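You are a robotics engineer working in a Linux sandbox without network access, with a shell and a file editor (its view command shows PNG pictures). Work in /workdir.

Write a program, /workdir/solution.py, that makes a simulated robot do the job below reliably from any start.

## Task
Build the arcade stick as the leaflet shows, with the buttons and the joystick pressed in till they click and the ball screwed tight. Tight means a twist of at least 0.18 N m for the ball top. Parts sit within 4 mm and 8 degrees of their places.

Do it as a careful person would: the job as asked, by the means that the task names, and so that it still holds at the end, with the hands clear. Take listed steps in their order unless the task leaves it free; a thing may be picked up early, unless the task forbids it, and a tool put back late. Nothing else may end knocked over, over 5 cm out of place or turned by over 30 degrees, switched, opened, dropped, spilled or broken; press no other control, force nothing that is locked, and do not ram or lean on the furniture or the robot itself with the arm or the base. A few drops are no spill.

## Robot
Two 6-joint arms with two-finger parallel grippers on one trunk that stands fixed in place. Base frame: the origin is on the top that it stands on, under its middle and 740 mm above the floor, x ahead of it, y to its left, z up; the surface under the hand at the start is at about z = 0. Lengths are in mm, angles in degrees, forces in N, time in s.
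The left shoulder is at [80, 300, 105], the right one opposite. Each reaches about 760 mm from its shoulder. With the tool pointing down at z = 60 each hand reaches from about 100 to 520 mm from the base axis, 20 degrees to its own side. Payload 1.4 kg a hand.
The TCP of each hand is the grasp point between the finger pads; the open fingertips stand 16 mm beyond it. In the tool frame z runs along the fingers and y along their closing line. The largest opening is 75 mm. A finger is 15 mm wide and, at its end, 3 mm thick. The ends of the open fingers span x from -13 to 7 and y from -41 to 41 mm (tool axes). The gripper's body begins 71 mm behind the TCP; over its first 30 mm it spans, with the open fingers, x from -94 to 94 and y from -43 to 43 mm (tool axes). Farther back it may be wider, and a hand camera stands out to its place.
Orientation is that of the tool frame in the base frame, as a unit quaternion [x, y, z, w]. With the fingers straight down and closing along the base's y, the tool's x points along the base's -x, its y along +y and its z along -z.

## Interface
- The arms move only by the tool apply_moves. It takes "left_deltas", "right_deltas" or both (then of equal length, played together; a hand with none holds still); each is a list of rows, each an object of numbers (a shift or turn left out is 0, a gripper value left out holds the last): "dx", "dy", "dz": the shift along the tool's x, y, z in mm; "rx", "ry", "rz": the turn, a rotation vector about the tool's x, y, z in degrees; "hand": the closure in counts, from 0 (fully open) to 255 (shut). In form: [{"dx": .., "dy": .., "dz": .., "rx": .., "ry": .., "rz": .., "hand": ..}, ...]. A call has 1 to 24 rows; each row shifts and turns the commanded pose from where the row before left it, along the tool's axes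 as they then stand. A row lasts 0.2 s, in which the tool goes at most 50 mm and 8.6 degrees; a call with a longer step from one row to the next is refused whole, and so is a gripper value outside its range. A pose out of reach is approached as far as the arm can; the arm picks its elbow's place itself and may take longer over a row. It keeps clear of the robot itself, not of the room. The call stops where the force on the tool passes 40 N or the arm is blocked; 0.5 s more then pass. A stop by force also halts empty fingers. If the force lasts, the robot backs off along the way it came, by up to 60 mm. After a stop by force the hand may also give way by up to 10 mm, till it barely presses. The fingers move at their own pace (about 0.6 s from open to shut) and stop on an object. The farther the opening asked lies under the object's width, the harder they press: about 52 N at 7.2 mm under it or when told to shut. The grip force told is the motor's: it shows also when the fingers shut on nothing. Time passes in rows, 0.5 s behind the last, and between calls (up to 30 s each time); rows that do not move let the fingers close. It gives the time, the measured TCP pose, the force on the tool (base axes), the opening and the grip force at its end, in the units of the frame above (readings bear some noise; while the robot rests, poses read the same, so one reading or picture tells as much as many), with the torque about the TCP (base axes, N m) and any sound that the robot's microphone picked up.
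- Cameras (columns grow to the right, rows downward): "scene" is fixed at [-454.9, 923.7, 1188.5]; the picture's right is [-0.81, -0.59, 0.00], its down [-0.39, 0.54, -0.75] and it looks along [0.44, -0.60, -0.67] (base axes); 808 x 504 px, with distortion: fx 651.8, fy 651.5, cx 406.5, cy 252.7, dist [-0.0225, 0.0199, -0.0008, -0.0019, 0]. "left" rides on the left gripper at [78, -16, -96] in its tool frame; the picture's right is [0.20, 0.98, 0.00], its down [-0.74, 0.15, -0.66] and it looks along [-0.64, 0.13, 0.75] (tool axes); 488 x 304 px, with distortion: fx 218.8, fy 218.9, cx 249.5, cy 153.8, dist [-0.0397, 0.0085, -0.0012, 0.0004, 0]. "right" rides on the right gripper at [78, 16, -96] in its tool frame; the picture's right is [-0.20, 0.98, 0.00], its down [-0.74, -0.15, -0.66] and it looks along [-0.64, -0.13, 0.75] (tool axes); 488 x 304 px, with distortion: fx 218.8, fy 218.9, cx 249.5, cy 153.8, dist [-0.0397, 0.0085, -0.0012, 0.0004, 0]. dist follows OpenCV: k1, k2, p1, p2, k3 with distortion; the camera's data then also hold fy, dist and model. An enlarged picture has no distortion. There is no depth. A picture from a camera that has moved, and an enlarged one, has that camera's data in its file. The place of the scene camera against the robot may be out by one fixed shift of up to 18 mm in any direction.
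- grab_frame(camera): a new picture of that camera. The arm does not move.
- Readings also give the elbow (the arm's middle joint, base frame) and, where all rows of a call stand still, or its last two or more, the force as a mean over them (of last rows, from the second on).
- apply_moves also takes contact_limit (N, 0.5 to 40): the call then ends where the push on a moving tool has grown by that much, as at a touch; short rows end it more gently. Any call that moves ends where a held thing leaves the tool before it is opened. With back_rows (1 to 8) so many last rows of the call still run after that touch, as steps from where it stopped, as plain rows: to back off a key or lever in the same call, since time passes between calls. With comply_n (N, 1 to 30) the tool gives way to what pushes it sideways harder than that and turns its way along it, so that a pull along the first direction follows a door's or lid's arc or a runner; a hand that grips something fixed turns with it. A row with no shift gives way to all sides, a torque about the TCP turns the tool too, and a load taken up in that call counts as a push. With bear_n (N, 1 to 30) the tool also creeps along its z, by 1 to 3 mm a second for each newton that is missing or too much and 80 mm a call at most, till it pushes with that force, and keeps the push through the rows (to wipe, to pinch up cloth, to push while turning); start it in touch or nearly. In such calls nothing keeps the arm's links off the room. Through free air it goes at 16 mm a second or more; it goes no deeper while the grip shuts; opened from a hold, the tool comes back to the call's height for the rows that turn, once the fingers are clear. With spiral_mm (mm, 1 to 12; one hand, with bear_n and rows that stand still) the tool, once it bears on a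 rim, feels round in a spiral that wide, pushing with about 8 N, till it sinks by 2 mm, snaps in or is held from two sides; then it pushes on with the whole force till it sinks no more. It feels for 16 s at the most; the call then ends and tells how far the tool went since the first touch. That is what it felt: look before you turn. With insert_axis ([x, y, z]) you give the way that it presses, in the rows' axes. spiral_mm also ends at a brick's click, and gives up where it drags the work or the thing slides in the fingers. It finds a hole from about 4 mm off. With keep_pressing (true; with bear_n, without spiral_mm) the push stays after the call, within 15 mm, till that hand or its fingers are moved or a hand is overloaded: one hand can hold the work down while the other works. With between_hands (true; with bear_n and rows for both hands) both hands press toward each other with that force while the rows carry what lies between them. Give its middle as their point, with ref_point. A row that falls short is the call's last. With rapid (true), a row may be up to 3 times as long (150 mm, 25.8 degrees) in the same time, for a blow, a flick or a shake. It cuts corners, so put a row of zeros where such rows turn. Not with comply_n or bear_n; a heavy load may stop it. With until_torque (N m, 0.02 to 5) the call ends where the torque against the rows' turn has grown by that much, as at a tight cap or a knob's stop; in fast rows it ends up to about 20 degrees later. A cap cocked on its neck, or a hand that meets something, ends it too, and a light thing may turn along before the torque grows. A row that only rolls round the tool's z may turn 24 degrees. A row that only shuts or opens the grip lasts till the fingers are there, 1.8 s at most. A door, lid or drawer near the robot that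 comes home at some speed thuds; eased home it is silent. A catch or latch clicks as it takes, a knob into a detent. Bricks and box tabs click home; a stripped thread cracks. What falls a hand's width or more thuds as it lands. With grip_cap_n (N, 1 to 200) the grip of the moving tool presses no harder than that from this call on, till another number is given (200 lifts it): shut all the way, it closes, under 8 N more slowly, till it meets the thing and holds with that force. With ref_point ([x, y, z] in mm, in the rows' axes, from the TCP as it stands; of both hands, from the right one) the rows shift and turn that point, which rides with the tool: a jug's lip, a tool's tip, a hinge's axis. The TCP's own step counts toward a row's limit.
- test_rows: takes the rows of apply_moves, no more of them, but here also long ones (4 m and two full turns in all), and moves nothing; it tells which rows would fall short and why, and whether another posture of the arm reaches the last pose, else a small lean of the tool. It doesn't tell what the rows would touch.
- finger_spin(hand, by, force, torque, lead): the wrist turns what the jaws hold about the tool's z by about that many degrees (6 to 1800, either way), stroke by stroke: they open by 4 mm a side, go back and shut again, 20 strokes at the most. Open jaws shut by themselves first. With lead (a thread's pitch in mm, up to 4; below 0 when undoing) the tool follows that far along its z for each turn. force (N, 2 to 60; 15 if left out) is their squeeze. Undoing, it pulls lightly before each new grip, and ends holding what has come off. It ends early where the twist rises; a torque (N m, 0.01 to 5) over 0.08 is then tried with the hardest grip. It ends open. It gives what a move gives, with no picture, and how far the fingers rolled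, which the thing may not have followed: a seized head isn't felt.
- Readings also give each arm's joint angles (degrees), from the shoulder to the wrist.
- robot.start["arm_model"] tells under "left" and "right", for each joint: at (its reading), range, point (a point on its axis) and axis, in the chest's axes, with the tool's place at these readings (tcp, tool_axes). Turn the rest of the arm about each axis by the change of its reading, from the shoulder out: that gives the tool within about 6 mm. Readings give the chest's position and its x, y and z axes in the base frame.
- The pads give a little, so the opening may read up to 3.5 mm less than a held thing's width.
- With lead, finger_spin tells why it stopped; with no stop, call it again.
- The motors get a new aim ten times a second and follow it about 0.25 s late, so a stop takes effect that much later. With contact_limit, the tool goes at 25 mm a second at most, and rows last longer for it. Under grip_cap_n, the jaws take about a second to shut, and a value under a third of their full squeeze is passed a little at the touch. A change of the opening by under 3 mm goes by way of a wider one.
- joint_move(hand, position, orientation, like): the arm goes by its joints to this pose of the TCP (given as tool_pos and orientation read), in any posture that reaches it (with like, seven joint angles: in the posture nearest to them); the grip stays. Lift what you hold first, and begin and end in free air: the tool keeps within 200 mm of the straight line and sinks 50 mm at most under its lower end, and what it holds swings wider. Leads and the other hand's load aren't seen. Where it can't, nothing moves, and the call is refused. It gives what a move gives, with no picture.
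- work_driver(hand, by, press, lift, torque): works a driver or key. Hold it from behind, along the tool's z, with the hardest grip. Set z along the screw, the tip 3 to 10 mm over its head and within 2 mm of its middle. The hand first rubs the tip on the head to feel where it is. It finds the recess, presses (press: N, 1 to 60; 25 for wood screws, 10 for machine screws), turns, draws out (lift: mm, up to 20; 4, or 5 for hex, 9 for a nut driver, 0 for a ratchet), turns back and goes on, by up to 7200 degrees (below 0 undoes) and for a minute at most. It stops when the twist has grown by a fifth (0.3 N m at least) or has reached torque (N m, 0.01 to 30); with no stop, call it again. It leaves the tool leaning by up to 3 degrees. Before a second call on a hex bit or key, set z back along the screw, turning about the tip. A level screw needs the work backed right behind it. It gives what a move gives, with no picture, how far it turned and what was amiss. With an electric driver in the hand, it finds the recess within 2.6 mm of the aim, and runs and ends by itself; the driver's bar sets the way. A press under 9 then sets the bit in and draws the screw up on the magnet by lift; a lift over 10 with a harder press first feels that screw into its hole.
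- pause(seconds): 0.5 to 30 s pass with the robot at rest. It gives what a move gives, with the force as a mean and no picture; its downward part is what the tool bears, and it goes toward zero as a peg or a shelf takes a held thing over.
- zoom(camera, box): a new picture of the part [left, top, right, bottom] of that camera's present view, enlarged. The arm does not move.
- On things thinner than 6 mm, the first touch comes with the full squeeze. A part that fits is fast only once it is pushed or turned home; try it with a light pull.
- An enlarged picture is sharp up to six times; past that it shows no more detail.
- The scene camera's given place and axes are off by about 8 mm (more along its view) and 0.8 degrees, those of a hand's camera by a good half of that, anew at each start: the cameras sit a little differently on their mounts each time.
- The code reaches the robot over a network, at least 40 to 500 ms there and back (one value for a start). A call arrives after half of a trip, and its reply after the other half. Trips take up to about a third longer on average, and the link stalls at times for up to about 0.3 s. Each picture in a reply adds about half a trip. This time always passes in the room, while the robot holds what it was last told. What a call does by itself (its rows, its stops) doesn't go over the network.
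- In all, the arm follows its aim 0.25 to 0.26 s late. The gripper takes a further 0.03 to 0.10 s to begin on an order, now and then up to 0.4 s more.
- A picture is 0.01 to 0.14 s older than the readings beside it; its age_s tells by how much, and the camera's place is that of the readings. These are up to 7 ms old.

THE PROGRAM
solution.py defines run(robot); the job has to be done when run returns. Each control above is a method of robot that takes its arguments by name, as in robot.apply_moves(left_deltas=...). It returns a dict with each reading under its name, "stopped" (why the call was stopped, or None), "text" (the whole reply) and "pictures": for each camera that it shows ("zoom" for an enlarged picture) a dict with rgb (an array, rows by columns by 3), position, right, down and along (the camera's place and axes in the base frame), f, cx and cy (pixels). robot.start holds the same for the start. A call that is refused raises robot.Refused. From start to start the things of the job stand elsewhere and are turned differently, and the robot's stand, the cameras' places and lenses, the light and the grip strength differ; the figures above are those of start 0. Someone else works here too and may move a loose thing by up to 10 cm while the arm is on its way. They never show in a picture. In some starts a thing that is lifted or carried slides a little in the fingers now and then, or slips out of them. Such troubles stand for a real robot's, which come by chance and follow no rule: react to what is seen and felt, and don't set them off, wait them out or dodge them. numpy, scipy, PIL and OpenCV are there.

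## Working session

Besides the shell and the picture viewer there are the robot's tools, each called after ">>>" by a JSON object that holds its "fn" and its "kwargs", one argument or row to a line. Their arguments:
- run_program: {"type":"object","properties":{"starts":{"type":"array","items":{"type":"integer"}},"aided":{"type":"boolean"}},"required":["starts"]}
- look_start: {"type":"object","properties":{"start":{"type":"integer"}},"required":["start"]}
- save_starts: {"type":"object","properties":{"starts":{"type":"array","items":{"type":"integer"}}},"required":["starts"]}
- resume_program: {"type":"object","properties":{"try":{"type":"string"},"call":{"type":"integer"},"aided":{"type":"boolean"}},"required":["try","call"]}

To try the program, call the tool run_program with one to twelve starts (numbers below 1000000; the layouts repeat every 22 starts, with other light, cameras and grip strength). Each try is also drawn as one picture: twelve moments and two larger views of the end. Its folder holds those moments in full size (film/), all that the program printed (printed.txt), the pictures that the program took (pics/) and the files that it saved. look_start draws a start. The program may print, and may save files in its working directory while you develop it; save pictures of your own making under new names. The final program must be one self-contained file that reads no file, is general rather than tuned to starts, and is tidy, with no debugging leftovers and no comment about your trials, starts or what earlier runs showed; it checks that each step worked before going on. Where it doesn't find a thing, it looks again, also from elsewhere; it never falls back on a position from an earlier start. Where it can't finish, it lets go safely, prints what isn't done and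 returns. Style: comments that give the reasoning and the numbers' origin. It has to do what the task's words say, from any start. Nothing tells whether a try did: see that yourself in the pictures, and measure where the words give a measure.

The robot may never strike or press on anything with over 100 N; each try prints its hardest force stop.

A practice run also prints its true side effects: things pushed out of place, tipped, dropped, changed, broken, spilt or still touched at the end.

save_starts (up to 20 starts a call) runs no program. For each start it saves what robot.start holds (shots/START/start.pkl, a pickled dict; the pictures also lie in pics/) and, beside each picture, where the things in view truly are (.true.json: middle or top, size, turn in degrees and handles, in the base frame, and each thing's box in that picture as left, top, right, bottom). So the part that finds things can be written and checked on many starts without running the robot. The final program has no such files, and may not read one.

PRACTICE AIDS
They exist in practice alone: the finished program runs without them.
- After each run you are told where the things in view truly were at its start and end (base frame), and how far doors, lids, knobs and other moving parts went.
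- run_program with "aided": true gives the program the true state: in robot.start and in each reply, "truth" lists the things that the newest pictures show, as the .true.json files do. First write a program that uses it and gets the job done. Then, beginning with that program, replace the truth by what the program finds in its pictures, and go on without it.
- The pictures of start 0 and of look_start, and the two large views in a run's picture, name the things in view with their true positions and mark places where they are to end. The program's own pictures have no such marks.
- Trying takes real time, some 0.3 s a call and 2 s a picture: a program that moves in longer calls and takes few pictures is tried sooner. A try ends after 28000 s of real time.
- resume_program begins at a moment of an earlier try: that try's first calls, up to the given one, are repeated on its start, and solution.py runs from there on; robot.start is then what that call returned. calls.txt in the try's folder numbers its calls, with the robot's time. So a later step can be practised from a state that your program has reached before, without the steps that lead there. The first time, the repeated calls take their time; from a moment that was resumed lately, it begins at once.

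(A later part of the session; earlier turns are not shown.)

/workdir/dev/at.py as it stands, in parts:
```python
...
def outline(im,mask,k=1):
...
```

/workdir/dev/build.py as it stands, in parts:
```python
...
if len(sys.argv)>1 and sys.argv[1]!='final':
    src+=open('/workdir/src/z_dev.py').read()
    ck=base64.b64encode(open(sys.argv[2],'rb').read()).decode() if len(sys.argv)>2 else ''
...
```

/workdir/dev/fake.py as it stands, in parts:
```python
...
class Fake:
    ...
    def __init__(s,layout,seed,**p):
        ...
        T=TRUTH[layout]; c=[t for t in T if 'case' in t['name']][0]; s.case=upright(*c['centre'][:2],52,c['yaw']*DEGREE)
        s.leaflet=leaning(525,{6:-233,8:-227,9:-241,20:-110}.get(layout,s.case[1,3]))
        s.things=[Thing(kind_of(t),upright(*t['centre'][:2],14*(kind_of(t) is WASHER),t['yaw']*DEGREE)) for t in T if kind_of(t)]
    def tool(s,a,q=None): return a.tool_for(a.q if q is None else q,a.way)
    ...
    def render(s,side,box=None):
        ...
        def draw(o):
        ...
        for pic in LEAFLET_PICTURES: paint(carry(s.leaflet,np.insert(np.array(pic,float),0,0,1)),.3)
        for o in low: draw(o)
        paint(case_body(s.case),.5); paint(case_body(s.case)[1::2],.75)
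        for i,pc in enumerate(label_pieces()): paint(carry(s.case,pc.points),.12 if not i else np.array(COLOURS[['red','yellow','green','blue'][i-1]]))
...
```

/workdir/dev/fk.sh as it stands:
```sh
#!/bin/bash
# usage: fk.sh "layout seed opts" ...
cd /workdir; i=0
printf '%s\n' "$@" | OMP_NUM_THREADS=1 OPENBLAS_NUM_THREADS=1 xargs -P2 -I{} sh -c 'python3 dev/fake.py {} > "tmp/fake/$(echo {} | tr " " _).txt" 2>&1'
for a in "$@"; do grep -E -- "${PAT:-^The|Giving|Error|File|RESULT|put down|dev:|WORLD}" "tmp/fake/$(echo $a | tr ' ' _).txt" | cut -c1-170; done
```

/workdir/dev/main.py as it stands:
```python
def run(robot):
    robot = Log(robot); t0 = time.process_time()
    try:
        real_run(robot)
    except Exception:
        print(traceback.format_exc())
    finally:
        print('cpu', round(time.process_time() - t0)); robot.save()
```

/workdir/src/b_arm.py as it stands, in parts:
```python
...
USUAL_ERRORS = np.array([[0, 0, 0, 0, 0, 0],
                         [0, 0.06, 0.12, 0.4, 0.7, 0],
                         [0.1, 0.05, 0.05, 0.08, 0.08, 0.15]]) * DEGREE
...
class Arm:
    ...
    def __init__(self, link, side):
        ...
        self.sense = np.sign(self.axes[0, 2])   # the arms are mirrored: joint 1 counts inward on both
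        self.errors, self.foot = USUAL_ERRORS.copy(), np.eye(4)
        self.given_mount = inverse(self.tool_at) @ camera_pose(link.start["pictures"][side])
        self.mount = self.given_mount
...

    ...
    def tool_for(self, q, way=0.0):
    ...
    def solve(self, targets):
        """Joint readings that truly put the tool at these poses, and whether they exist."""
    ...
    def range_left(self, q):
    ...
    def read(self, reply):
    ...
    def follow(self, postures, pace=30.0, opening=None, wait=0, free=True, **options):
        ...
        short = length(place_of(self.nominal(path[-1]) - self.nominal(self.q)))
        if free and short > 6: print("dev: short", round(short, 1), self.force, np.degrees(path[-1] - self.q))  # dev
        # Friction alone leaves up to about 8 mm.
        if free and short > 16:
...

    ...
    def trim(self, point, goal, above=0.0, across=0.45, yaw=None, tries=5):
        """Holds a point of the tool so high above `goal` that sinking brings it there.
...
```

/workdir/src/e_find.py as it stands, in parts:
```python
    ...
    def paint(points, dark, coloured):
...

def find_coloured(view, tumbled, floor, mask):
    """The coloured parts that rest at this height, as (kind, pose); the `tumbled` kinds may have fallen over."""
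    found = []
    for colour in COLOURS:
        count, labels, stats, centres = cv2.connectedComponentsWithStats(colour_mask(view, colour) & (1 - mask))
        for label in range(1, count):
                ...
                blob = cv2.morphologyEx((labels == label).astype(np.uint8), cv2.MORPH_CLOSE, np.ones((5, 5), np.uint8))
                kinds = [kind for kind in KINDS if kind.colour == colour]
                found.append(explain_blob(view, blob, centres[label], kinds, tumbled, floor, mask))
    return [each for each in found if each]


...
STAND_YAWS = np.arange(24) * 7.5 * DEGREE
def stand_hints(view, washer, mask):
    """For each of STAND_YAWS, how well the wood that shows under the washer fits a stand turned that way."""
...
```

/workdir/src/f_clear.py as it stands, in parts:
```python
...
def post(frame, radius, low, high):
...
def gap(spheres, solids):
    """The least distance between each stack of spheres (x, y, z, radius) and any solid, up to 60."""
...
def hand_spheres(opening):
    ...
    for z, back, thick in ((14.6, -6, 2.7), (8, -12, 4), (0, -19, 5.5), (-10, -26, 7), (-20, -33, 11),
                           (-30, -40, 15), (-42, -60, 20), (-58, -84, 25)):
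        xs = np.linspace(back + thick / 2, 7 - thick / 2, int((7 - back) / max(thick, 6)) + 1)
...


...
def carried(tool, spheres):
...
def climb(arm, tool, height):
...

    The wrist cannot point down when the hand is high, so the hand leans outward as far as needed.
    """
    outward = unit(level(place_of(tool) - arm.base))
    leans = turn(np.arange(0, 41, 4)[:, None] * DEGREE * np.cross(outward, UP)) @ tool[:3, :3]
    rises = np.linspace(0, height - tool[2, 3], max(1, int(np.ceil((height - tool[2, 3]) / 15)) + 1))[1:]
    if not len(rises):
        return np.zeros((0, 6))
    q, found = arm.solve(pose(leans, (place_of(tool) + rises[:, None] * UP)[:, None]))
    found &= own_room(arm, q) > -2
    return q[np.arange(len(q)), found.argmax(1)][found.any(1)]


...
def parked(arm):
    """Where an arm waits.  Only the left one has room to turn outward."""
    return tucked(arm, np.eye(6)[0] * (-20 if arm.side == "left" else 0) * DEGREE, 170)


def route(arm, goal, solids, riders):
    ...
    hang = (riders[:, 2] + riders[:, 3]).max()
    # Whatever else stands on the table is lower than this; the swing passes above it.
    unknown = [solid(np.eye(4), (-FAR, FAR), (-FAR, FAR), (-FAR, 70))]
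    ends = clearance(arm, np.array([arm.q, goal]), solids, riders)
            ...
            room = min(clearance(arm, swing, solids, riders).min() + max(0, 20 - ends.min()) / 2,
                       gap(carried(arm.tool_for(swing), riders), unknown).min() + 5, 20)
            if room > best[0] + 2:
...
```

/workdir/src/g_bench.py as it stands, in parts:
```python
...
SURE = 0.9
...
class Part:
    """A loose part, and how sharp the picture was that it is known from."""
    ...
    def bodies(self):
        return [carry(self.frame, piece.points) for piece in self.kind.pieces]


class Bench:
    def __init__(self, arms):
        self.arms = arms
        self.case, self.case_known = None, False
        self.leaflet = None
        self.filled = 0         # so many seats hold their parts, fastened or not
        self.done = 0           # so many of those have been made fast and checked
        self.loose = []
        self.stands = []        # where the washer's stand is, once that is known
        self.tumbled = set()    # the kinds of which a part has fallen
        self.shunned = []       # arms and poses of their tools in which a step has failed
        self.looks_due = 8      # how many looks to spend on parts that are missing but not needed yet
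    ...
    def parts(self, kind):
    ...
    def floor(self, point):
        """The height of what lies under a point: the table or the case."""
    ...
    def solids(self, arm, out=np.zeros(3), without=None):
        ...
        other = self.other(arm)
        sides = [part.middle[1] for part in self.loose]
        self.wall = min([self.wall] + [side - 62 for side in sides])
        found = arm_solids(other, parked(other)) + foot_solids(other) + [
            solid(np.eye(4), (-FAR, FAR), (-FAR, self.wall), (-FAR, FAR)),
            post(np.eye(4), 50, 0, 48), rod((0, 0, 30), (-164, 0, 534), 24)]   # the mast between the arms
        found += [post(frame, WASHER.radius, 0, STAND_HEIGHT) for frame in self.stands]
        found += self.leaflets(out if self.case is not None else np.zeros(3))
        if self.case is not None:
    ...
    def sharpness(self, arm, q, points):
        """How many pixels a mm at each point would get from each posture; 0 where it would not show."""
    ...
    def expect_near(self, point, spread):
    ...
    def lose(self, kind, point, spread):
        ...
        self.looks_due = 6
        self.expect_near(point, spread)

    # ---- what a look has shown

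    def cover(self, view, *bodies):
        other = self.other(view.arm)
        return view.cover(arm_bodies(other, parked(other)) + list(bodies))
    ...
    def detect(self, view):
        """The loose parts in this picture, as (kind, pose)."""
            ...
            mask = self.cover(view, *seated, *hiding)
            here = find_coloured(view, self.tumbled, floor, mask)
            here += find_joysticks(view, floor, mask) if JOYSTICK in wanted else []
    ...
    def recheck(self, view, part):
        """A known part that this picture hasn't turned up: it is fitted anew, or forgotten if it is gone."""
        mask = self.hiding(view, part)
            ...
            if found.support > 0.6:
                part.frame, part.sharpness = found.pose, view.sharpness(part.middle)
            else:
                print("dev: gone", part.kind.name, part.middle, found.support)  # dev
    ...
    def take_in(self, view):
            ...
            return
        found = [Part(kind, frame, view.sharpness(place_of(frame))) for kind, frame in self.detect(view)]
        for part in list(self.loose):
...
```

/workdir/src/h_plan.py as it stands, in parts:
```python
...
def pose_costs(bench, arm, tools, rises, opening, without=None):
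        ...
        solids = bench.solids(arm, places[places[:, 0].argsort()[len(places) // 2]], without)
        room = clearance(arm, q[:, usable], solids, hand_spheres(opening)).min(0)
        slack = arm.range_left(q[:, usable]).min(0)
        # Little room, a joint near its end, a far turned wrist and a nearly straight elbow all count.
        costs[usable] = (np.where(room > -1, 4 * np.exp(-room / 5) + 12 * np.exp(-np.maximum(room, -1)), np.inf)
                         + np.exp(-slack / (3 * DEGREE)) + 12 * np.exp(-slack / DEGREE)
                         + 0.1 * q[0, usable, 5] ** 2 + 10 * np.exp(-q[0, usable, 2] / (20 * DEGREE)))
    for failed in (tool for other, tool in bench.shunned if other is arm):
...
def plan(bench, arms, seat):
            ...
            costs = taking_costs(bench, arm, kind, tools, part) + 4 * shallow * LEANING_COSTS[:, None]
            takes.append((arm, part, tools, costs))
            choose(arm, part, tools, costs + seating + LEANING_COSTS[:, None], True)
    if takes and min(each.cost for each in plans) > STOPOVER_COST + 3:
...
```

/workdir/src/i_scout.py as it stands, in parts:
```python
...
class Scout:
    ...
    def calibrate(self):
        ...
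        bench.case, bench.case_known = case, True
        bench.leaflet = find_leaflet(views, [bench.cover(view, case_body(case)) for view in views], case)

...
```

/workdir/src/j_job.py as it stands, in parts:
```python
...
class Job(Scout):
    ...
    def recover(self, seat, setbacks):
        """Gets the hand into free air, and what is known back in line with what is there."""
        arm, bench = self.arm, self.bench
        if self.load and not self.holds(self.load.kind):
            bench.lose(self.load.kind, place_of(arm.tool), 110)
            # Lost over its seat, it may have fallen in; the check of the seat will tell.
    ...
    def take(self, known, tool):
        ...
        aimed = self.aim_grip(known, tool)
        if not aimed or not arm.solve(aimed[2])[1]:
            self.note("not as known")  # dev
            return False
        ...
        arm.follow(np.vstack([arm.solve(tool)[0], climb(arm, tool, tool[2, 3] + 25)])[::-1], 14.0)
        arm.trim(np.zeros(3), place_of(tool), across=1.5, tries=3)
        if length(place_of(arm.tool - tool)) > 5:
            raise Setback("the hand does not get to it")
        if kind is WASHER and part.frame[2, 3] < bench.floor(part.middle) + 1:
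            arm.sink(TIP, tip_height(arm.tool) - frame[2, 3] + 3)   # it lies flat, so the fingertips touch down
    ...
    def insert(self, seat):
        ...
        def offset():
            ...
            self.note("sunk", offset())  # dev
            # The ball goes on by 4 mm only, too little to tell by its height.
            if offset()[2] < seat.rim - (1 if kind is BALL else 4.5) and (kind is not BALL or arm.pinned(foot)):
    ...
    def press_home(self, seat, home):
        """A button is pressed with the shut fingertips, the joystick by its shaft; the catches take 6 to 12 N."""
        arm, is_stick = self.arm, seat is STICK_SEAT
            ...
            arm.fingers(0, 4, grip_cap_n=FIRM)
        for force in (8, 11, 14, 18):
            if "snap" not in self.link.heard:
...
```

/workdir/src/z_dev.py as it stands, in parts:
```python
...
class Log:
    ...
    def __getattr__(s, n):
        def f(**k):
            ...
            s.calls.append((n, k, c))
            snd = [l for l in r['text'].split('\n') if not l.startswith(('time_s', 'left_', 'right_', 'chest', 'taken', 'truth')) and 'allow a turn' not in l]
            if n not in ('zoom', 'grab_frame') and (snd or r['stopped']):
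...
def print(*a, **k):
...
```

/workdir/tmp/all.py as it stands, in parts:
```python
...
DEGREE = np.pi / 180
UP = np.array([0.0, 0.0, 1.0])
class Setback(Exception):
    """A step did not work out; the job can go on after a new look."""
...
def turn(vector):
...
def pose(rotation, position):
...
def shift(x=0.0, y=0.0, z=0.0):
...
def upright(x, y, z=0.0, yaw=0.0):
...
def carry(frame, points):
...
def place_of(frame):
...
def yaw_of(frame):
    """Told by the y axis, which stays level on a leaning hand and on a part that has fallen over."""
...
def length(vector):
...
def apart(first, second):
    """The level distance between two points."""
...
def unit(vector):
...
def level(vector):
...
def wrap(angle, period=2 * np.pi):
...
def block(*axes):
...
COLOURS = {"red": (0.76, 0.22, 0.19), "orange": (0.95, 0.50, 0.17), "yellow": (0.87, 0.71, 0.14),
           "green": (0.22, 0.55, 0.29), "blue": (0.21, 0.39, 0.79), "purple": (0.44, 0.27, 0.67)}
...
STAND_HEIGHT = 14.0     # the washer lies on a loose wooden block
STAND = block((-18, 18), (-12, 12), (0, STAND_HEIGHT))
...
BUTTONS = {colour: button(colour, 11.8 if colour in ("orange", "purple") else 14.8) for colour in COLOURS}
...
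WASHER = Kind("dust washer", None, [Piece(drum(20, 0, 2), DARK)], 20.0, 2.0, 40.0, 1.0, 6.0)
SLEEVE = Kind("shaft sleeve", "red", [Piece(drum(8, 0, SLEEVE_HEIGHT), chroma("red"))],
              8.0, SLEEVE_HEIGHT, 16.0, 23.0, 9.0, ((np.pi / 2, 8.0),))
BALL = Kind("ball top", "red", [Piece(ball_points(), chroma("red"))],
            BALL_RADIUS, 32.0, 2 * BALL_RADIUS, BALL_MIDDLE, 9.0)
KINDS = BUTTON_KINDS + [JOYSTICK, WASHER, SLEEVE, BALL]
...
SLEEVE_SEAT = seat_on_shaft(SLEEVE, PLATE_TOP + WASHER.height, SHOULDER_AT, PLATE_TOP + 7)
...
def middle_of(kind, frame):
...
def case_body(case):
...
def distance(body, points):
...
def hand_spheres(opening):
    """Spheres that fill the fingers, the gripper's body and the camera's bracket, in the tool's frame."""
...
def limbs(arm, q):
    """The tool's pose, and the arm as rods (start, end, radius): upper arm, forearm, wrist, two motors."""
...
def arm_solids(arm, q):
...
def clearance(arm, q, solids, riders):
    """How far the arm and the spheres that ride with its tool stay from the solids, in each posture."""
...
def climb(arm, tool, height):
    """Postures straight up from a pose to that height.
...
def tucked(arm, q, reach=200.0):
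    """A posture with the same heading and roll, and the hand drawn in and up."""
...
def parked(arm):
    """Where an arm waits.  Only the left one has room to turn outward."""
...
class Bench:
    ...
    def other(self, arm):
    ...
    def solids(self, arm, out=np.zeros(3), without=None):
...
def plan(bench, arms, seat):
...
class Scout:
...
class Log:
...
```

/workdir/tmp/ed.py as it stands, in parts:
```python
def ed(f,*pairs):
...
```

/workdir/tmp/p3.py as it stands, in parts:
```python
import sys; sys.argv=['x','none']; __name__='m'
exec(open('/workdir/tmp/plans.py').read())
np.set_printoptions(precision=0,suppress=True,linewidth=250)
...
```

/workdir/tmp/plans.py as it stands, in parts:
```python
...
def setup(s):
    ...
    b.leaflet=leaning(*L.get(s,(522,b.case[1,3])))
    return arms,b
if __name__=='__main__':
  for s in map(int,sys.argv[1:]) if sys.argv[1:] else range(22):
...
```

```bash
cd /workdir; cat > tmp/e.py <<'EOF'
exec(open('/workdir/tmp/ed.py').read())
ed('src/e_find.py','''def find_coloured(view, tumbled, floor, mask):
    """The coloured parts that rest at this height, as (kind, pose); the `tumbled` kinds may have fallen over."""
    found = []
    for colour in COLOURS:
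''','''def find_coloured(view, wanted, tumbled, floor, mask):
    """The coloured parts that rest at this height, as (kind, pose); the `tumbled` kinds may have fallen over."""
    found = []
    for colour in COLOURS:
        kinds = [kind for kind in KINDS if kind in wanted and kind.colour == colour]
        if not kinds:
            continue
''','''                kinds = [kind for kind in KINDS if kind.colour == colour]
''','')
ed('src/g_bench.py','''        self.stands = []        # where the washer's stand is, once that is known
''','''        self.stand = None       # the pose of the washer's stand
        self.stand_hints = 0    # what the pictures so far tell of how it is turned
''','''        found += [post(frame, WASHER.radius, 0, STAND_HEIGHT) for frame in self.stands]
''','''        found += [] if self.stand is None else [post(self.stand, 22, 0, STAND_HEIGHT)]
''','find_coloured(view, self.tumbled, floor, mask)','find_coloured(view, wanted, self.tumbled, floor, mask)',
'''        return [carry(self.frame, piece.points) for piece in self.kind.pieces]

''','''        return [carry(self.frame, piece.points) for piece in self.kind.pieces]

    @property
    def on_stand(self):
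        return self.kind is WASHER and abs(self.frame[2, 3] - STAND_HEIGHT) < 1


def as_seen(view, kind, frame):
    """From within 20 degrees of straight above, the red button and the ball have the same outline."""
    middle = middle_of(kind, frame)
    alike = kind in (BALL, BUTTONS["red"]) and unit(view.eye - middle)[2] > np.cos(20 * DEGREE)
    return Part(kind, frame, SURE / 3 if alike else view.sharpness(middle))

''','''        self.expect_near(point, spread)

    # ---- what a look has''','''        self.expect_near(point, spread)
        for part in self.loose:
            if part.kind.colour == kind.colour:   # it may have been mistaken for another
                part.sharpness = min(part.sharpness, SURE / 2)

    # ---- what a look has''',
'''A known part that this picture hasn't turned up: it''','''A known part that this picture hasn't turned up for sure: it''',
'''                part.frame, part.sharpness = found.pose, view.sharpness(part.middle)
''','''                part.frame = found.pose
                part.sharpness = max(part.sharpness, as_seen(view, part.kind, part.frame).sharpness)
''')
between('src/g_bench.py','        found = [Part(kind, frame, view.sharpness',None,'''        found = [as_seen(view, kind, frame) for kind, frame in self.detect(view)]
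        for new in found:
            same = [part for part in self.loose if apart(part.middle, new.middle) <= 22]
            if all(new.sharpness > min(part.sharpness, SURE) for part in same):
                self.loose = [part for part in self.loose if part not in same] + [new]
            if new.on_stand:
                self.sight_stand(view, new.frame)
        for part in [part for part in self.loose if part not in found]:
            self.recheck(view, part)

    def sight_stand(self, view, washer):
        moved = self.stand is None or apart(place_of(self.stand), place_of(washer)) > 22
        hints = stand_hints(view, washer, self.cover(view, case_body(self.case)))
        self.stand_hints = hints + (0 if moved else self.stand_hints)
        self.stand = upright(*washer[:2, 3], 0, STAND_YAWS[self.stand_hints.argmax()])

    def askew(self, part, tools):
        """How far grips on the washer are from closing across its stand.  From 26 degrees on they would take it along."""
        return np.abs(wrap(yaw_of(tools) - yaw_of(self.stand), np.pi)) if part.on_stand else 0.0
''')
ed('src/h_plan.py','''            takes.append((arm, part, tools, costs))
''','''            askew = bench.askew(part, tools) / (10 * DEGREE)
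            costs += np.where(askew < 2.2, askew ** 2, np.inf) + 2 * (part.sharpness < SURE)
            takes.append((arm, part, tools, costs))
''','''        slack = arm.range_left(q[:, usable]).min(0)
''','''        slack, elbow = arm.range_left(q[:, usable]).min(0), q[:, usable, 2].min(0) / DEGREE
''','''10 * np.exp(-q[0, usable, 2] / (20 * DEGREE)))''','''10 * np.exp(-elbow / 20) + 8 * np.exp((25 - elbow) / 6))''')
ed('src/f_clear.py','''(-42, -60, 20), (-58, -84, 25)):''','''(-42, -64, 20), (-58, -98, 25)):''',
'''    The wrist cannot point down when the hand is high, so the hand leans outward as far as needed.
''','''    The wrist cannot point down when the hand is high, so the hand leans outward as far as needed;
    beside the arm's own column it also gives way outward.
''','''    leans = turn(np.arange(0, 41, 4)[:, None] * DEGREE * np.cross(outward, UP)) @ tool[:3, :3]
''','''    outs, leans = block((0, 10, 30), np.arange(0, 41, 4) * DEGREE).T
''','''    q, found = arm.solve(pose(leans, (place_of(tool) + rises[:, None] * UP)[:, None]))
''','''    places = place_of(tool) + rises[:, None, None] * UP + np.minimum(outs, rises[:, None] / 2)[..., None] * outward
    q, found = arm.solve(pose(turn(leans[:, None] * np.cross(outward, UP)) @ tool[:3, :3], places))
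''','''    # Whatever else stands on the table is lower than this; the swing passes above it.
''','''    # Whatever else stands on the table is lower than this; where it can, the swing passes above it.
''','''                       gap(carried(arm.tool_for(swing), riders), unknown).min() + 5, 20)''','''                       max(gap(carried(arm.tool_for(swing), riders), unknown).min() + 5, 4), 20)''')
ed('src/b_arm.py','Friction alone leaves up to about 8 mm','Friction alone leaves up to about 10 mm','short > 6: print','short > 10: print')
ed('src/j_job.py','''        if not aimed or not arm.solve(aimed[2])[1]:
''','''        if not aimed or not arm.solve(aimed[2])[1] or bench.askew(aimed[0], aimed[2]) > 24 * DEGREE:
''','''        arm.trim(np.zeros(3), place_of(tool), across=1.5, tries=3)
''','''        if length(arm.force) > 9 and length(place_of(arm.tool - tool)) > 4:
            raise Setback("the hand has met something on its way down")
        arm.trim(np.zeros(3), place_of(tool), across=1.5, tries=3)
''','if kind is WASHER and part.frame[2, 3] < bench.floor(part.middle) + 1:','if kind is WASHER and not part.on_stand:',
'''        arm, bench = self.arm, self.bench
        if self.load and not self.holds''','''        arm, bench = self.arm, self.bench
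        arm.bias = np.zeros(6)   # what was learnt while the hand was held back is wrong
        if self.load and not self.holds''',
'''            # The ball goes on by 4 mm only''','''            if length(offset()[:2]) > 8:
                raise Setback("it has slid off beside its seat")
            # The ball goes on by 4 mm only''',
'for force in (8, 11, 14, 18):','for force in (8, 11, 14, 18, 23, 28):',
'the catches take 6 to 12 N."""','the catches take 6 to 18 N."""')
ed('src/z_dev.py',"and 'allow a turn' not in l]","and 'allow a turn' not in l and 'stops so far' not in l]")
ed('dev/fake.py',"        for o in low: draw(o)\n","        paint(carry(s.stand,STAND),np.array([.6,.42,.25]))\n        for o in low: draw(o)\n",
"        s.leaflet=","        w=[t for t in T if t['name']=='dust washer'][0]; s.stand=upright(*w['centre'][:2],0,w['yaw']*DEGREE)\n        s.leaflet=")
ed('tmp/plans.py',"    return arms,b\n","    b.stand=([upright(*p.frame[:2,3],0,yaw_of(p.frame)) for p in b.parts(WASHER)]+[None])[0]\n    return arms,b\n")
EOF
python3 tmp/e.py; python3 dev/build.py dev/main.py; (OMP_NUM_THREADS=1 python3 tmp/plans.py 0 1 2 3 4 5 6 7 8 9 10 > tmp/p0.txt 2>&1 & OMP_NUM_THREADS=1 python3 tmp/plans.py 11 12 13 14 15 16 17 18 19 20 21 > tmp/p1.txt 2>&1; wait); cat tmp/p0.txt tmp/p1.txt | python3 -c "
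import sys,re
for l in sys.stdin:
    w=l.split(); print(w[0],[(i,x) for i,x in enumerate(w[1:-1]) if 'NONE' in x or '*' in x or (re.search(r'\d+',x) and int(re.search(r'\d+',x)[0])>7)])"; dev/fk.sh "1 2" "6 2"
```

```text
0 []
1 [(1, 'l*9/18')]
2 [(7, 'l9/18')]
3 [(0, 'l8/19')]
4 [(9, 'r*9/26')]
5 [(1, 'l9/19')]
6 [(7, 'r25/10'), (12, 'l*11/42')]
7 []
8 [(6, 'r*10/34')]
9 [(6, 'r15/28')]
10 []
11 [(0, 'r8/19')]
12 []
13 []
14 [(0, 'l8/18')]
15 []
16 [(1, 'l*9/18'), (8, 'r8/18')]
17 []
18 [(4, 'r8/10'), (6, 'r8/19'), (7, 'r*11/42')]
19 [(1, 'l*10/26')]
20 [(7, 'r*12/42')]
21 [(9, 'r8/10')]
dev: leaflet [525.5 -24.    0.8] 0.38
 156.2 [82] put down [160.9 -40.4  -0.2] 1
WORLD: rests purple button [160.8 -41.   15. ] 0 115
dev: pinned 4.6822665091489855 [0. 0. 0.]
The arcade stick is built.
RESULT ['1', '2'] t 794 []
dev: leaflet [ 525.5 -229.5    0. ] 0.38
The shaft sleeve: the left arm has no free way to [ 159. -116.  100.].
The shaft sleeve: the left arm has no free way to [ 309. -159.  146.].
The shaft sleeve: the left arm has no free way to [238.  43. 100.].
dev: pinned 4.845981951448332 [0. 0. 0.]
The arcade stick is built.
RESULT ['6', '2'] t 769 []
```

```bash
cd /workdir; grep -A22 -- "--- shaft" tmp/fake/6_2.txt | grep -E -- "---|The|put" | cut -c1-140; cat > tmp/x.py <<'EOF'
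import sys; sys.argv=['x','none']; __name__='m'
exec(open('/workdir/tmp/plans.py').read())
arms,b=setup(6); b.loose=b.parts(SLEEVE)+b.parts(BALL); b.filled=12
p=plan(b,arms,SLEEVE_SEAT); arm=p.arm; arm.q=parked(arm); tool=p.tool
print(p.cost,tool,np.degrees(arm.solve(tool)[0]))
t=shift(*-45*level(tool[:3,2]))@tool; P=climb(arm,t,100); goal=P[-1]; print(np.degrees(P)); H=hand_spheres(30); S=b.solids(arm,place_of(tool))
def which(q):
    tl,rods=limbs(arm,q); sp=np.vstack([carried(tl,H)]+[np.c_[np.linspace(a,c,8),np.full(8,r)] for a,c,r in rods])
    return [(n,s.half.round().tolist(),round((distance(s,sp[:,:3])-sp[:,3]).min())) for n,s in enumerate(S) if (distance(s,sp[:,:3])-sp[:,3]).min()<20]
print(which(goal))
for h in (108,141):
    sink=np.vstack([goal,climb(arm,arm.tool_for(goal),h)]); print(h,np.degrees(sink[-1]),place_of(arm.tool_for(sink[-1])),which(sink[-1]))
    for q in np.linspace(tucked(arm,sink[-1]),sink[-1],6): print('  ',place_of(arm.tool_for(q)),which(q))
EOF
python3 tmp/x.py
```

```text
 465.0 [271] --- shaft sleeve left 10.6 False [ 122.4 -229.    15.5] pitch 42 tilt 0
The shaft sleeve: the left arm has no free way to [ 159. -116.  100.].
The shaft sleeve: the left arm has no free way to [ 309. -159.  146.].
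The shaft sleeve: the left arm has no free way to [238.  43. 100.].
 508.2 [293] --- ball top right 7.0 True [501.9  64.2  16. ] pitch 34 tilt 0
11.16575278813104 [[   0.18    0.97   -0.16  122.13]
 [   0.72   -0.24   -0.65 -222.46]
 [  -0.67    0.     -0.74   28.2 ]
 [   0.      0.      0.      1.  ]] [ 79.7   33.74  88.23  16.83  73.95 -18.56]
[[ 78.03  27.1   95.23  16.92  72.89 -19.9 ]
 [ 78.03  26.1   93.28  19.86  72.89 -19.9 ]
 [ 78.03  25.26  91.14  22.84  72.89 -19.9 ]
 [ 78.03  24.57  88.8   25.86  72.89 -19.9 ]
 [ 78.03  24.05  86.25  28.93  72.89 -19.9 ]]
[(5, [98.0, 62.0, 42.0], 1)]
108 [ 78.03  23.83  84.74  30.66  72.89 -19.9 ] [ 129.42 -193.24  108.  ] [(5, [98.0, 62.0, 42.0], 1)]
   [116.58 105.12 175.8 ] []
   [119.82  42.16 172.21] []
   [122.95 -20.41 163.66] []
   [125.75 -81.33 150.04] []
   [ 127.98 -139.34  131.42] []
   [ 129.42 -193.24  108.  ] [(5, [98.0, 62.0, 42.0], 1)]
141 [ 78.03  23.5   77.7   38.03  72.89 -19.9 ] [ 129.42 -193.24  141.  ] [(5, [98.0, 62.0, 42.0], 1)]
   [116.58 105.12 175.8 ] []
   [119.49  43.72 178.53] []
   [122.45 -18.04 176.51] []
   [125.24 -78.93 169.58] []
   [ 127.64 -137.73  157.7 ] []
   [ 129.42 -193.24  141.  ] [(5, [98.0, 62.0, 42.0], 1)]
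```

```bash
cd /workdir; cat > tmp/e.py <<'EOF'
exec(open('/workdir/tmp/ed.py').read())
ed('src/h_plan.py','''        room = clearance(arm, q[:, usable], solids, hand_spheres(opening)).min(0)
''','''        other, spheres = bench.other(arm), hand_spheres(opening)
        # The hand comes down from above, so it has to fit past the parked one there too.
        overhead = gap(carried(shift(z=90) @ tools[usable], spheres), arm_solids(other, parked(other))) - 5
        room = np.minimum(clearance(arm, q[:, usable], solids, spheres).min(0), overhead)
''')
EOF
python3 tmp/e.py; python3 tmp/plans.py 6 11; python3 dev/build.py dev/main.py; dev/fk.sh "11 2" "6 2"
```

```text
6 r3/0 r4/0 r3/0 r3/0 r3/0 r3/0 r5/10 r25/10 r3/0 r3/0 r0/0 r3/0 NONE[ 121. -227.] r7/34 8s
11 r8/19 r3/0 r3/0 r3/0 r3/0 r3/0 r5/0 r3/0 r4/0 r3/0 r1/6 r5/6 r5/26 l7/34 6s
dev: leaflet [ 525.5 -142.7    0. ] 0.37
The purple button: it has not clicked.
dev: pinned 4.9883966945591265 [0. 0. 0.]
The arcade stick is built.
RESULT ['11', '2'] t 777 []
dev: leaflet [ 525.5 -229.5    0. ] 0.38
dev: pinned 5.0531418430121775 [0. 0. 0.]
The arcade stick is built.
RESULT ['6', '2'] t 764 []
```

```bash
cd /workdir; cat > tmp/e.py <<'EOF'
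exec(open('/workdir/tmp/ed.py').read())
ed('src/f_clear.py','''    """Where an arm waits.  Only the left one has room to turn outward."""
    return tucked(arm, np.eye(6)[0] * (-20 if arm.side == "left" else 0) * DEGREE, 170)
''','''    """Where an arm waits: drawn in, and turned away from the other if it has the room."""
    return tucked(arm, np.eye(6)[0] * -22 * DEGREE * arm.room_outside, 170)
''')
ed('src/b_arm.py','''        self.errors, self.foot = USUAL_ERRORS.copy(), np.eye(4)
''','''        self.room_outside = side == "left"      # on the right there may be a wall close by
        self.errors, self.foot = USUAL_ERRORS.copy(), np.eye(4)
''')
ed('src/g_bench.py','''        sides = [part.middle[1] for part in self.loose]
        self.wall = min([self.wall] + [side - 62 for side in sides])
''','','''        for part in [part for part in self.loose if part not in found]:
            self.recheck(view, part)
''','''        for part in [part for part in self.loose if part not in found]:
            self.recheck(view, part)
        self.wall = min([self.wall] + [part.middle[1] - 62 for part in self.loose if not part.fallen])
''')
ed('src/i_scout.py','''        bench.leaflet = find''','''        right.room_outside = bench.wall < right.base[1] - 220
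        bench.leaflet = find''')
ed('tmp/plans.py',"    return arms,b\n","    b.wall=min([b.wall]+[p.middle[1]-62 for p in b.loose]); arms[1].room_outside=b.wall<-520\n    return arms,b\n")
EOF
python3 tmp/e.py; python3 tmp/plans.py 6 11; python3 dev/build.py dev/main.py; dev/fk.sh "9 2" "6 3"
```

```text
6 r3/0 r4/0 r3/0 r3/0 r3/0 r3/0 r5/10 r25/10 r3/0 r3/0 r0/0 r3/0 l*18/42 r7/34 7s
11 r8/19 r3/0 r3/0 r3/0 r3/0 r3/0 r5/0 r3/0 r4/0 r3/0 r1/6 r5/6 r5/26 l7/34 5s
dev: leaflet [ 527. -239.    0.] 0.38
 319.5 [176] put down [ 158.7 -120.     2.1] 6
WORLD: rests green button [ 160.2 -119.9   15. ] 0 52
dev: gone dust washer [ 444.9 -312.4    1. ] 0.007352941176470588
dev: pinned 5.142585318843806 [0. 0. 0.]
The arcade stick is built.
RESULT ['9', '2'] t 785 []
dev: leaflet [ 527.  -226.3    0.8] 0.37
The green button: it has not clicked.
dev: pinned 5.076606011301249 [0. 0. 0.]
The arcade stick is built.
RESULT ['6', '3'] t 741 []
```

>>> {"fn": "run_program", "kwargs": {
  "starts": [89,94,78],
  "aided": true
}}

```text
start 89: the program ran to its end; ended at 1125 s after 728 calls; force stops 2, the hardest at 40 N; side effects: none; picture: runs/026_start89/film.png
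truly, at the start (base frame, mm): arcade stick case middle [325.0, -27.0, 26.0], turned -89.0 degrees; dust washer middle [271.0, 185.0, 15.0], turned -100.0 degrees; shaft sleeve middle [202.0, -115.0, 16.0], turned -12.0 degrees; joystick unit middle [464.0, 199.0, 37.0], turned -131.0 degrees; ball top middle [113.0, 170.0, 16.0], turned 3.0 degrees; red arcade button middle [477.0, -5.0, 15.0], turned -49.0 degrees; yellow arcade button middle [264.0, -240.0, 15.0], turned 35.0 degrees; green arcade button middle [323.0, -270.0, 15.0], turned 97.0 degrees; blue arcade button middle [471.0, -268.0, 15.0], turned 3.0 degrees; green arcade button middle [206.0, -342.0, 15.0], turned -6.0 degrees; blue arcade button middle [413.0, -243.0, 15.0], turned 156.0 degrees; red arcade button middle [479.0, -126.0, 15.0], turned 96.0 degrees; yellow arcade button middle [426.0, -356.0, 15.0], turned -169.0 degrees; small orange button middle [145.0, -28.0, 15.0], turned 26.0 degrees; small purple button middle [488.0, 67.0, 15.0], turned -170.0 degrees; boot stick middle [367.0, 319.0, 29.0], turned -90.0 degrees
truly, at the end (base frame, mm): arcade stick case middle [325.0, -27.0, 26.0], turned -89.0 degrees; dust washer middle [314.0, 62.0, 55.0], turned -174.0 degrees; shaft sleeve middle [314.0, 61.0, 72.0], turned -82.0 degrees; joystick unit middle [314.0, 61.0, 61.0], turned -179.0 degrees; ball top middle [277.0, -314.0, 16.0], turned 99.0 degrees; red arcade button middle [291.0, -96.0, 45.0], turned 132.0 degrees; yellow arcade button middle [334.0, -54.0, 45.0], turned 139.0 degrees; green arcade button middle [335.0, -96.0, 45.0], turned 112.0 degrees; blue arcade button middle [290.0, -54.0, 45.0], turned -27.0 degrees; green arcade button middle [277.0, -13.0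, 45.0], turned 34.0 degrees; blue arcade button middle [323.0, -138.0, 45.0], turned -160.0 degrees; red arcade button middle [321.0, -12.0, 45.0], turned -72.0 degrees; yellow arcade button middle [279.0, -139.0, 45.0], turned -139.0 degrees; small orange button middle [386.0, -53.0, 45.0], turned -93.0 degrees; small purple button middle [386.0, -95.0, 45.0], turned 42.0 degrees; sound card middle [237.0, 366.0, 38.0], turned -90.0 degrees
The dust washer: the left arm cannot reach [317.  64. 109.].
The shaft sleeve: the left arm was stopped: stopped (left hand): the force on the tool passed its limit at 40 
The shaft sleeve: the left arm was stopped: stopped (left hand): the force on the tool passed its limit at 40 
The ball top: it does not show between the fingers.
The ball top: it is not in its seat.
The ball top: the left arm has no free way to [ 42. -80. 148.].
The ball top: it does not show between the fingers.
The ball top: the hand has met something on its way down.
The ball top: it does not go in.
The ball top: the right arm cannot reach [310.  67. 131.].
The ball top: as it is held, it cannot be brought to its seat.
Giving up: the ball top could not be fitted.
Not done: ball top
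cpu 112

start 94: the program ran to its end; ended at 476 s after 249 calls; force stops 0; side effects: none; picture: runs/026_start94/film.png
truly, at the start (base frame, mm): arcade stick case middle [311.0, -255.0, 26.0], turned -96.0 degrees; dust washer middle [275.0, -17.0, 15.0], turned -96.0 degrees; joystick unit middle [137.0, -86.0, 37.0], turned 2.0 degrees; ball top middle [501.0, 61.0, 16.0], turned -107.0 degrees; red arcade button middle [481.0, -287.0, 15.0], turned -45.0 degrees; green arcade button middle [356.0, -532.0, 15.0], turned -110.0 degrees; blue arcade button middle [162.0, -300.0, 15.0], turned 89.0 degrees; green arcade button middle [316.0, -601.0, 15.0], turned 111.0 degrees; blue arcade button middle [456.0, -467.0, 15.0], turned -136.0 degrees; red arcade button middle [456.0, -395.0, 15.0], turned -112.0 degrees; yellow arcade button middle [151.0, -570.0, 15.0], turned 162.0 degrees; small orange button middle [455.0, -175.0, 15.0], turned -58.0 degrees; small purple button middle [360.0, 56.0, 15.0], turned -61.0 degrees; memory module middle [367.0, 195.0, 28.0], turned -90.0 degrees; mainboard test rig middle [330.0, 370.0, 26.0], turned -90.0 degrees; memory module middle [367.0, 155.0, 28.0], turned -90.0 degrees
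truly, at the end (base frame, mm): arcade stick case middle [311.0, -255.0, 26.0], turned -96.0 degrees; dust washer middle [275.0, -17.0, 15.0], turned -96.0 degrees; shaft sleeve middle [121.0, -227.0, 16.0], turned 91.0 degrees; joystick unit middle [137.0, -86.0, 37.0], turned 2.0 degrees; ball top middle [501.0, 61.0, 16.0], turned -107.0 degrees; red arcade button middle [481.0, -287.0, 15.0], turned -45.0 degrees; yellow arcade button middle [317.0, -283.0, 45.0], turned 123.0 degrees; green arcade button middle [312.0, -324.0, 45.0], turned -174.0 degrees; blue arcade button middle [162.0, -300.0, 15.0], turned 89.0 degrees; green arcade button middle [265.0, -235.0, 45.0], turned 47.0 degrees; blue arcade button middle [296.0, -365.0, 45.0], turned -36.0 degrees; red arcade button middle [309.0, -240.0, 45.0], turned -13.0 degrees; yellow arcade button middle [151.0, -570.0, 15.0], turned 162.0 degrees; small orange button middle [368.0, -288.0, 45.0], turned 155.0 degrees; small purple button middle [364.0, -330.0, 45.0], turned -5.0 degrees; mainboard test rig middle [330.0, 370.0, 26.0], turned -90.0 degrees
The orange button: the fingers closed to 0.0 mm.
The blue button: the hand has met something on its way down.
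The blue button: the hand has met something on its way down.
The blue button: the hand has met something on its way down.
The blue button: the hand has met something on its way down.
The blue button: the hand has met something on its way down.
The blue button: the hand has met something on its way down.
The blue button: the right arm has fallen short.
The blue button: the hand has met something on its way down.
Giving up: the blue button could not be fitted.
Not done: blue button, red button, yellow button, joystick, dust washer, shaft sleeve, ball top
cpu 48

start 78: the program ran to its end; ended at 1429 s after 647 calls; force stops 0; side effects: none; picture: runs/026_start78/film.png
truly, at the start (base frame, mm): arcade stick case middle [225.0, -13.0, 26.0], turned 165.0 degrees; joystick unit middle [317.0, 280.0, 37.0], turned -122.0 degrees; ball top middle [497.0, 310.0, 16.0], turned -61.0 degrees; red arcade button middle [255.0, -208.0, 15.0], turned -100.0 degrees; yellow arcade button middle [439.0, -314.0, 15.0], turned -138.0 degrees; green arcade button middle [162.0, -171.0, 15.0], turned -164.0 degrees; blue arcade button middle [370.0, -274.0, 15.0], turned -67.0 degrees; green arcade button middle [453.0, -70.0, 15.0], turned -46.0 degrees; blue arcade button middle [392.0, -200.0, 15.0], turned 150.0 degrees; red arcade button middle [469.0, 14.0, 15.0], turned -140.0 degrees; yellow arcade button middle [246.0, -278.0, 15.0], turned 73.0 degrees; small orange button middle [490.0, 153.0, 15.0], turned -62.0 degrees; small purple button middle [411.0, 142.0, 15.0], turned 173.0 degrees; boot stick middle [367.0, 369.0, 29.0], turned -90.0 degrees; memory module middle [367.0, 405.0, 28.0], turned -90.0 degrees; card holder middle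 [337.0, 415.0, 8.0], turned -90.0 degrees
truly, at the end (base frame, mm): arcade stick case middle [225.0, -13.0, 26.0], turned 165.0 degrees; dust washer middle [282.0, 146.0, 15.0], turned -95.0 degrees; joystick unit middle [317.0, 280.0, 37.0], turned -122.0 degrees; ball top middle [497.0, 310.0, 16.0], turned -61.0 degrees; red arcade button middle [241.0, -13.0, 45.0], turned -42.0 degrees; yellow arcade button middle [439.0, -314.0, 15.0], turned -138.0 degrees; green arcade button middle [253.0, 29.0, 45.0], turned -31.0 degrees; blue arcade button middle [210.0, 27.0, 60.0], turned 52.0 degrees; green arcade button middle [157.0, -3.0, 45.0], turned 106.0 degrees; blue arcade button middle [119.0, 20.0, 45.0], turned -151.0 degrees; red arcade button middle [469.0, 14.0, 15.0], turned -140.0 degrees; yellow arcade button middle [197.0, -14.0, 45.0], turned 162.0 degrees; small orange button middle [183.0, -64.0, 45.0], turned -107.0 degrees; small purple button middle [143.0, -53.0, 45.0], turned 128.0 degrees; sound card middle [237.0, 416.0, 38.0], turned -90.0 degrees; network card middle [277.0, 416.0, 38.0], turned -90.0 degrees
The blue button: it is not in its seat.
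The blue button: it was not found.
The blue button: it is not in its seat.
The blue button: no grip brings it to its seat.
The blue button: it was not found.
The blue button: it is not in its seat.
The blue button: it was not found.
The blue button: it is not in its seat.
Giving up: the blue button could not be fitted.
Not done: blue button, red button, yellow button, joystick, dust washer, shaft sleeve, ball top
cpu 379
```

```bash
cd /workdir; awk '/--- dust/{f=1} f{print}' runs/026_start89/notes.txt | grep -v -E "search|SETBACK| case \[" | cut -c1-135 | head -58
```

```text
 518.1 [322] --- dust washer left 6.2 True [271.6 183.4  15. ] pitch 0 tilt 0
 521.2 [326] seen [-0.4  0.4 -1.1] [ 0.1 -0.4 -1.1] 2.3 0.96
 526.9 [328] gripped [ 0.  -0.5  0.2 -0.1  0.   0.1] 38.2 F [-0.3 -0.3  1.9]
 532.2 [330] held 1.00 n 39 [-0.2 -0.   0.3  0.9 -0.6  0. ]
 534.2 [332] held 0.93 n 56 [-0.3 -0.   0.3  0.1  0.4 -0. ]
 534.2 [332] seen [-1.2  1.4 49.9 -0.  -0.2  0.1] F [ 1.2 -2.   1.7]
 536.4 [334] trimmed [-0.9  0.4 47.5 -0.3 -0.7  0.1] F [-1.3  0.6  0.3]
 538.4 [336] sunk [-0.3  1.  30.3  1.1 -3.6  0.1] F [-1.8  2.   5.4]
 540.4 [339] held 0.89 n 55 [-0.2 -0.4  1.1  3.1 -7.2  0. ]
 540.4 [339] seen [-0.9  0.9 50.7 -7.8  0.4  0.3] F [ 0.9 -0.5 -0.1]
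 542.6 [341] trimmed [-0.8  0.5 48.3 -7.8 -0.   0.3] F [-1.1  0.8 -0.1]
 544.6 [343] sunk [ 0.2  1.  29.6 -6.2 -3.5  0. ] F [-1.1  2.1  4.9]
 548.8 [347] held 0.65 n 41 [ -0.3  -0.7   1.5   8.3 -14.3  -0.1]
 548.8 [347] seen [ -0.4   1.7  50.1 -17.   -0.2  -0.1] F [-3.1  1.1 -1.3]
 551.1 [349] trimmed [  0.3   0.1  46.5 -17.3  -0.9  -0.3] F [-1.7  0.7 -0.4]
 553.1 [351] sunk [  0.5   1.4  31.7 -15.6  -3.4  -0.5] F [-1.3  2.1  5.4]
The dust washer: the left arm cannot reach [317.  64. 109.].
 565.1 [357] held 0.88 n 35 [ 0.8 -0.4 -2.2  3.6 -6.   0. ]
 567.4 [359] held 0.68 n 42 [ 0.5  0.3  2.5  2.5 -4.8 -0. ]
 567.4 [359] seen [-0.4 -0.8 50.1  5.9  0.  -0.5] F [ 1.2 -2.6  1.6]
 569.8 [361] trimmed [ 0.1 -0.6 47.8  6.1  0.5 -0.5] F [-0.6  0.8  0.4]
 571.7 [363] sunk [-0.6  1.4 23.8  7.   5.1 -0.9] F [-1.6  0.9  3.2]
 574.8 [364] lowered [ 0.2  0.1 10.4  0.5  0.1 -0.3] F [ 1.7 -2.9  1. ]
 577.4 [366] seated 0.77 n 75 [ 0.1  0.7  0.8  0.1  0.1 -0.2]
 577.4 [366] --- shaft sleeve left 2.2 True [ 199.6 -115.5   15.5] pitch 6 tilt 0
 581.1 [369] seen [-1.9 -2.6 -1.8] [-0.9 -0.5 -1.8] 2.3 0.73
 591.9 [377] gripped [ 0.9 -0.5 -2.7  0.5  0.6  0.1] 14.6 F [-0.3  1.3  1.3]
 597.4 [379] held 1.00 n 15 [-1.1  1.1  0.1  1.1  1.1 -0. ]
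 599.5 [381] held 1.00 n 27 [-0.2  0.3  0.4  0.5  0.6 -0. ]
 599.5 [381] seen [ 0.2  0.3 47.1  0.4 -0.9  0.2] F [ 3.2 -1.9  1.5]
 603.6 [385] trimmed [ 0.4  0.1 44.6  0.4 -1.3  0.2] F [-1.   0.6 -0.8]
 605.6 [387] sunk [ 1.   0.1 28.1  1.3 -4.2  0.2] F [-2.1  1.8  4.8]
 607.6 [390] held 1.00 n 27 [ 0.1 -0.2 -0.1 -0.3 -0.2 -0. ]
 607.6 [390] seen [ 0.1 -0.1 47.2  0.4 -0.7 -0. ] F [ 1.7 -1.1  0.2]
 609.8 [392] trimmed [ 0.5 -0.3 46.   0.4 -0.9  0. ] F [-1.4  1.2 -0. ]
   [393] joint_move: stopped (left hand): the force on the tool passed its limit at 40 N (the readings are from after the stop); the co
The shaft sleeve: the left arm was stopped: stopped (left hand): the force on the tool passed its limit at 40 N (the readings are from 
 617.3 [397] held 1.00 n 14 [-0.1 -0.7 -0.5 -1.3  0.2  0. ]
 619.2 [399] held 0.92 n 24 [ 0.1  0.2  0.4  0.1  0.  -0. ]
 619.2 [399] seen [ 0.3  0.2 47.1  0.1  0.1  0. ] F [ 2.3 -1.7  1.2]
 623.3 [403] trimmed [-0.3  0.4 46.4  0.4  0.4  0.1] F [-0.2  0.  -0.1]
 625.3 [405] sunk [ 0.5  0.9 27.6  3.6 -0.7  0.1] F [-2.1  1.6  4.9]
 627.4 [408] held 0.92 n 23 [-0.  -0.   0.1  0.1  0.  -0. ]
 627.4 [408] seen [-0.9  0.6 46.1  0.6  0.2  0. ] F [ 0.5 -1.  -0.1]
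 631.5 [412] trimmed [-0.1 -0.  45.9  0.6 -0.1  0. ] F [-0.3  0.2 -0.2]
   [413] joint_move: stopped (left hand): the force on the tool passed its limit at 40 N (the readings are from after the stop); the co
The shaft sleeve: the left arm was stopped: stopped (left hand): the force on the tool passed its limit at 40 N (the readings are from 
 641.4 [417] held 1.00 n 14 [ 0.  -0.3 -0.  -0.3  0.1 -0. ]
 641.4 [418] held 1.00 n 20 [-0.1  0.3  0.2  0.3  0.2  0. ]
 645.8 [420] put down [161.  119.6  -1.8] 0
 648.7 [421] --- shaft sleeve left 2.0 True [161.  119.5  15.5] pitch 0 tilt 0
 651.4 [424] seen [-1.7 -0.9 -1.8] [ 0.4 -0.7 -1.8] 2.3 0.98
 658.3 [428] gripped [ 0.1 -0.2  0.3 -0.1  0.6  0. ] 14.0 F [ 0.2 -0.1  0.1]
 665.2 [431] held 0.93 n 13 [-0.4  0.2 -0.5  2.4 -0.3  0. ]
 667.3 [433] held 0.96 n 26 [-0.  -0.8  1.1 -1.9  0.2  0. ]
 667.3 [433] seen [-0.5  1.8 48.2  1.1 -0.2  0.5] F [ 3.  -2.7  1.1]
 673.4 [439] trimmed [-0.4  0.8 47.   0.7 -0.4  0.5] F [-0.9  0.1 -0.1]
 675.4 [441] sunk [ 1.1  0.2 17.1  0.2 -5.5  0.6] F [-0.8  0.3  0.2]
```

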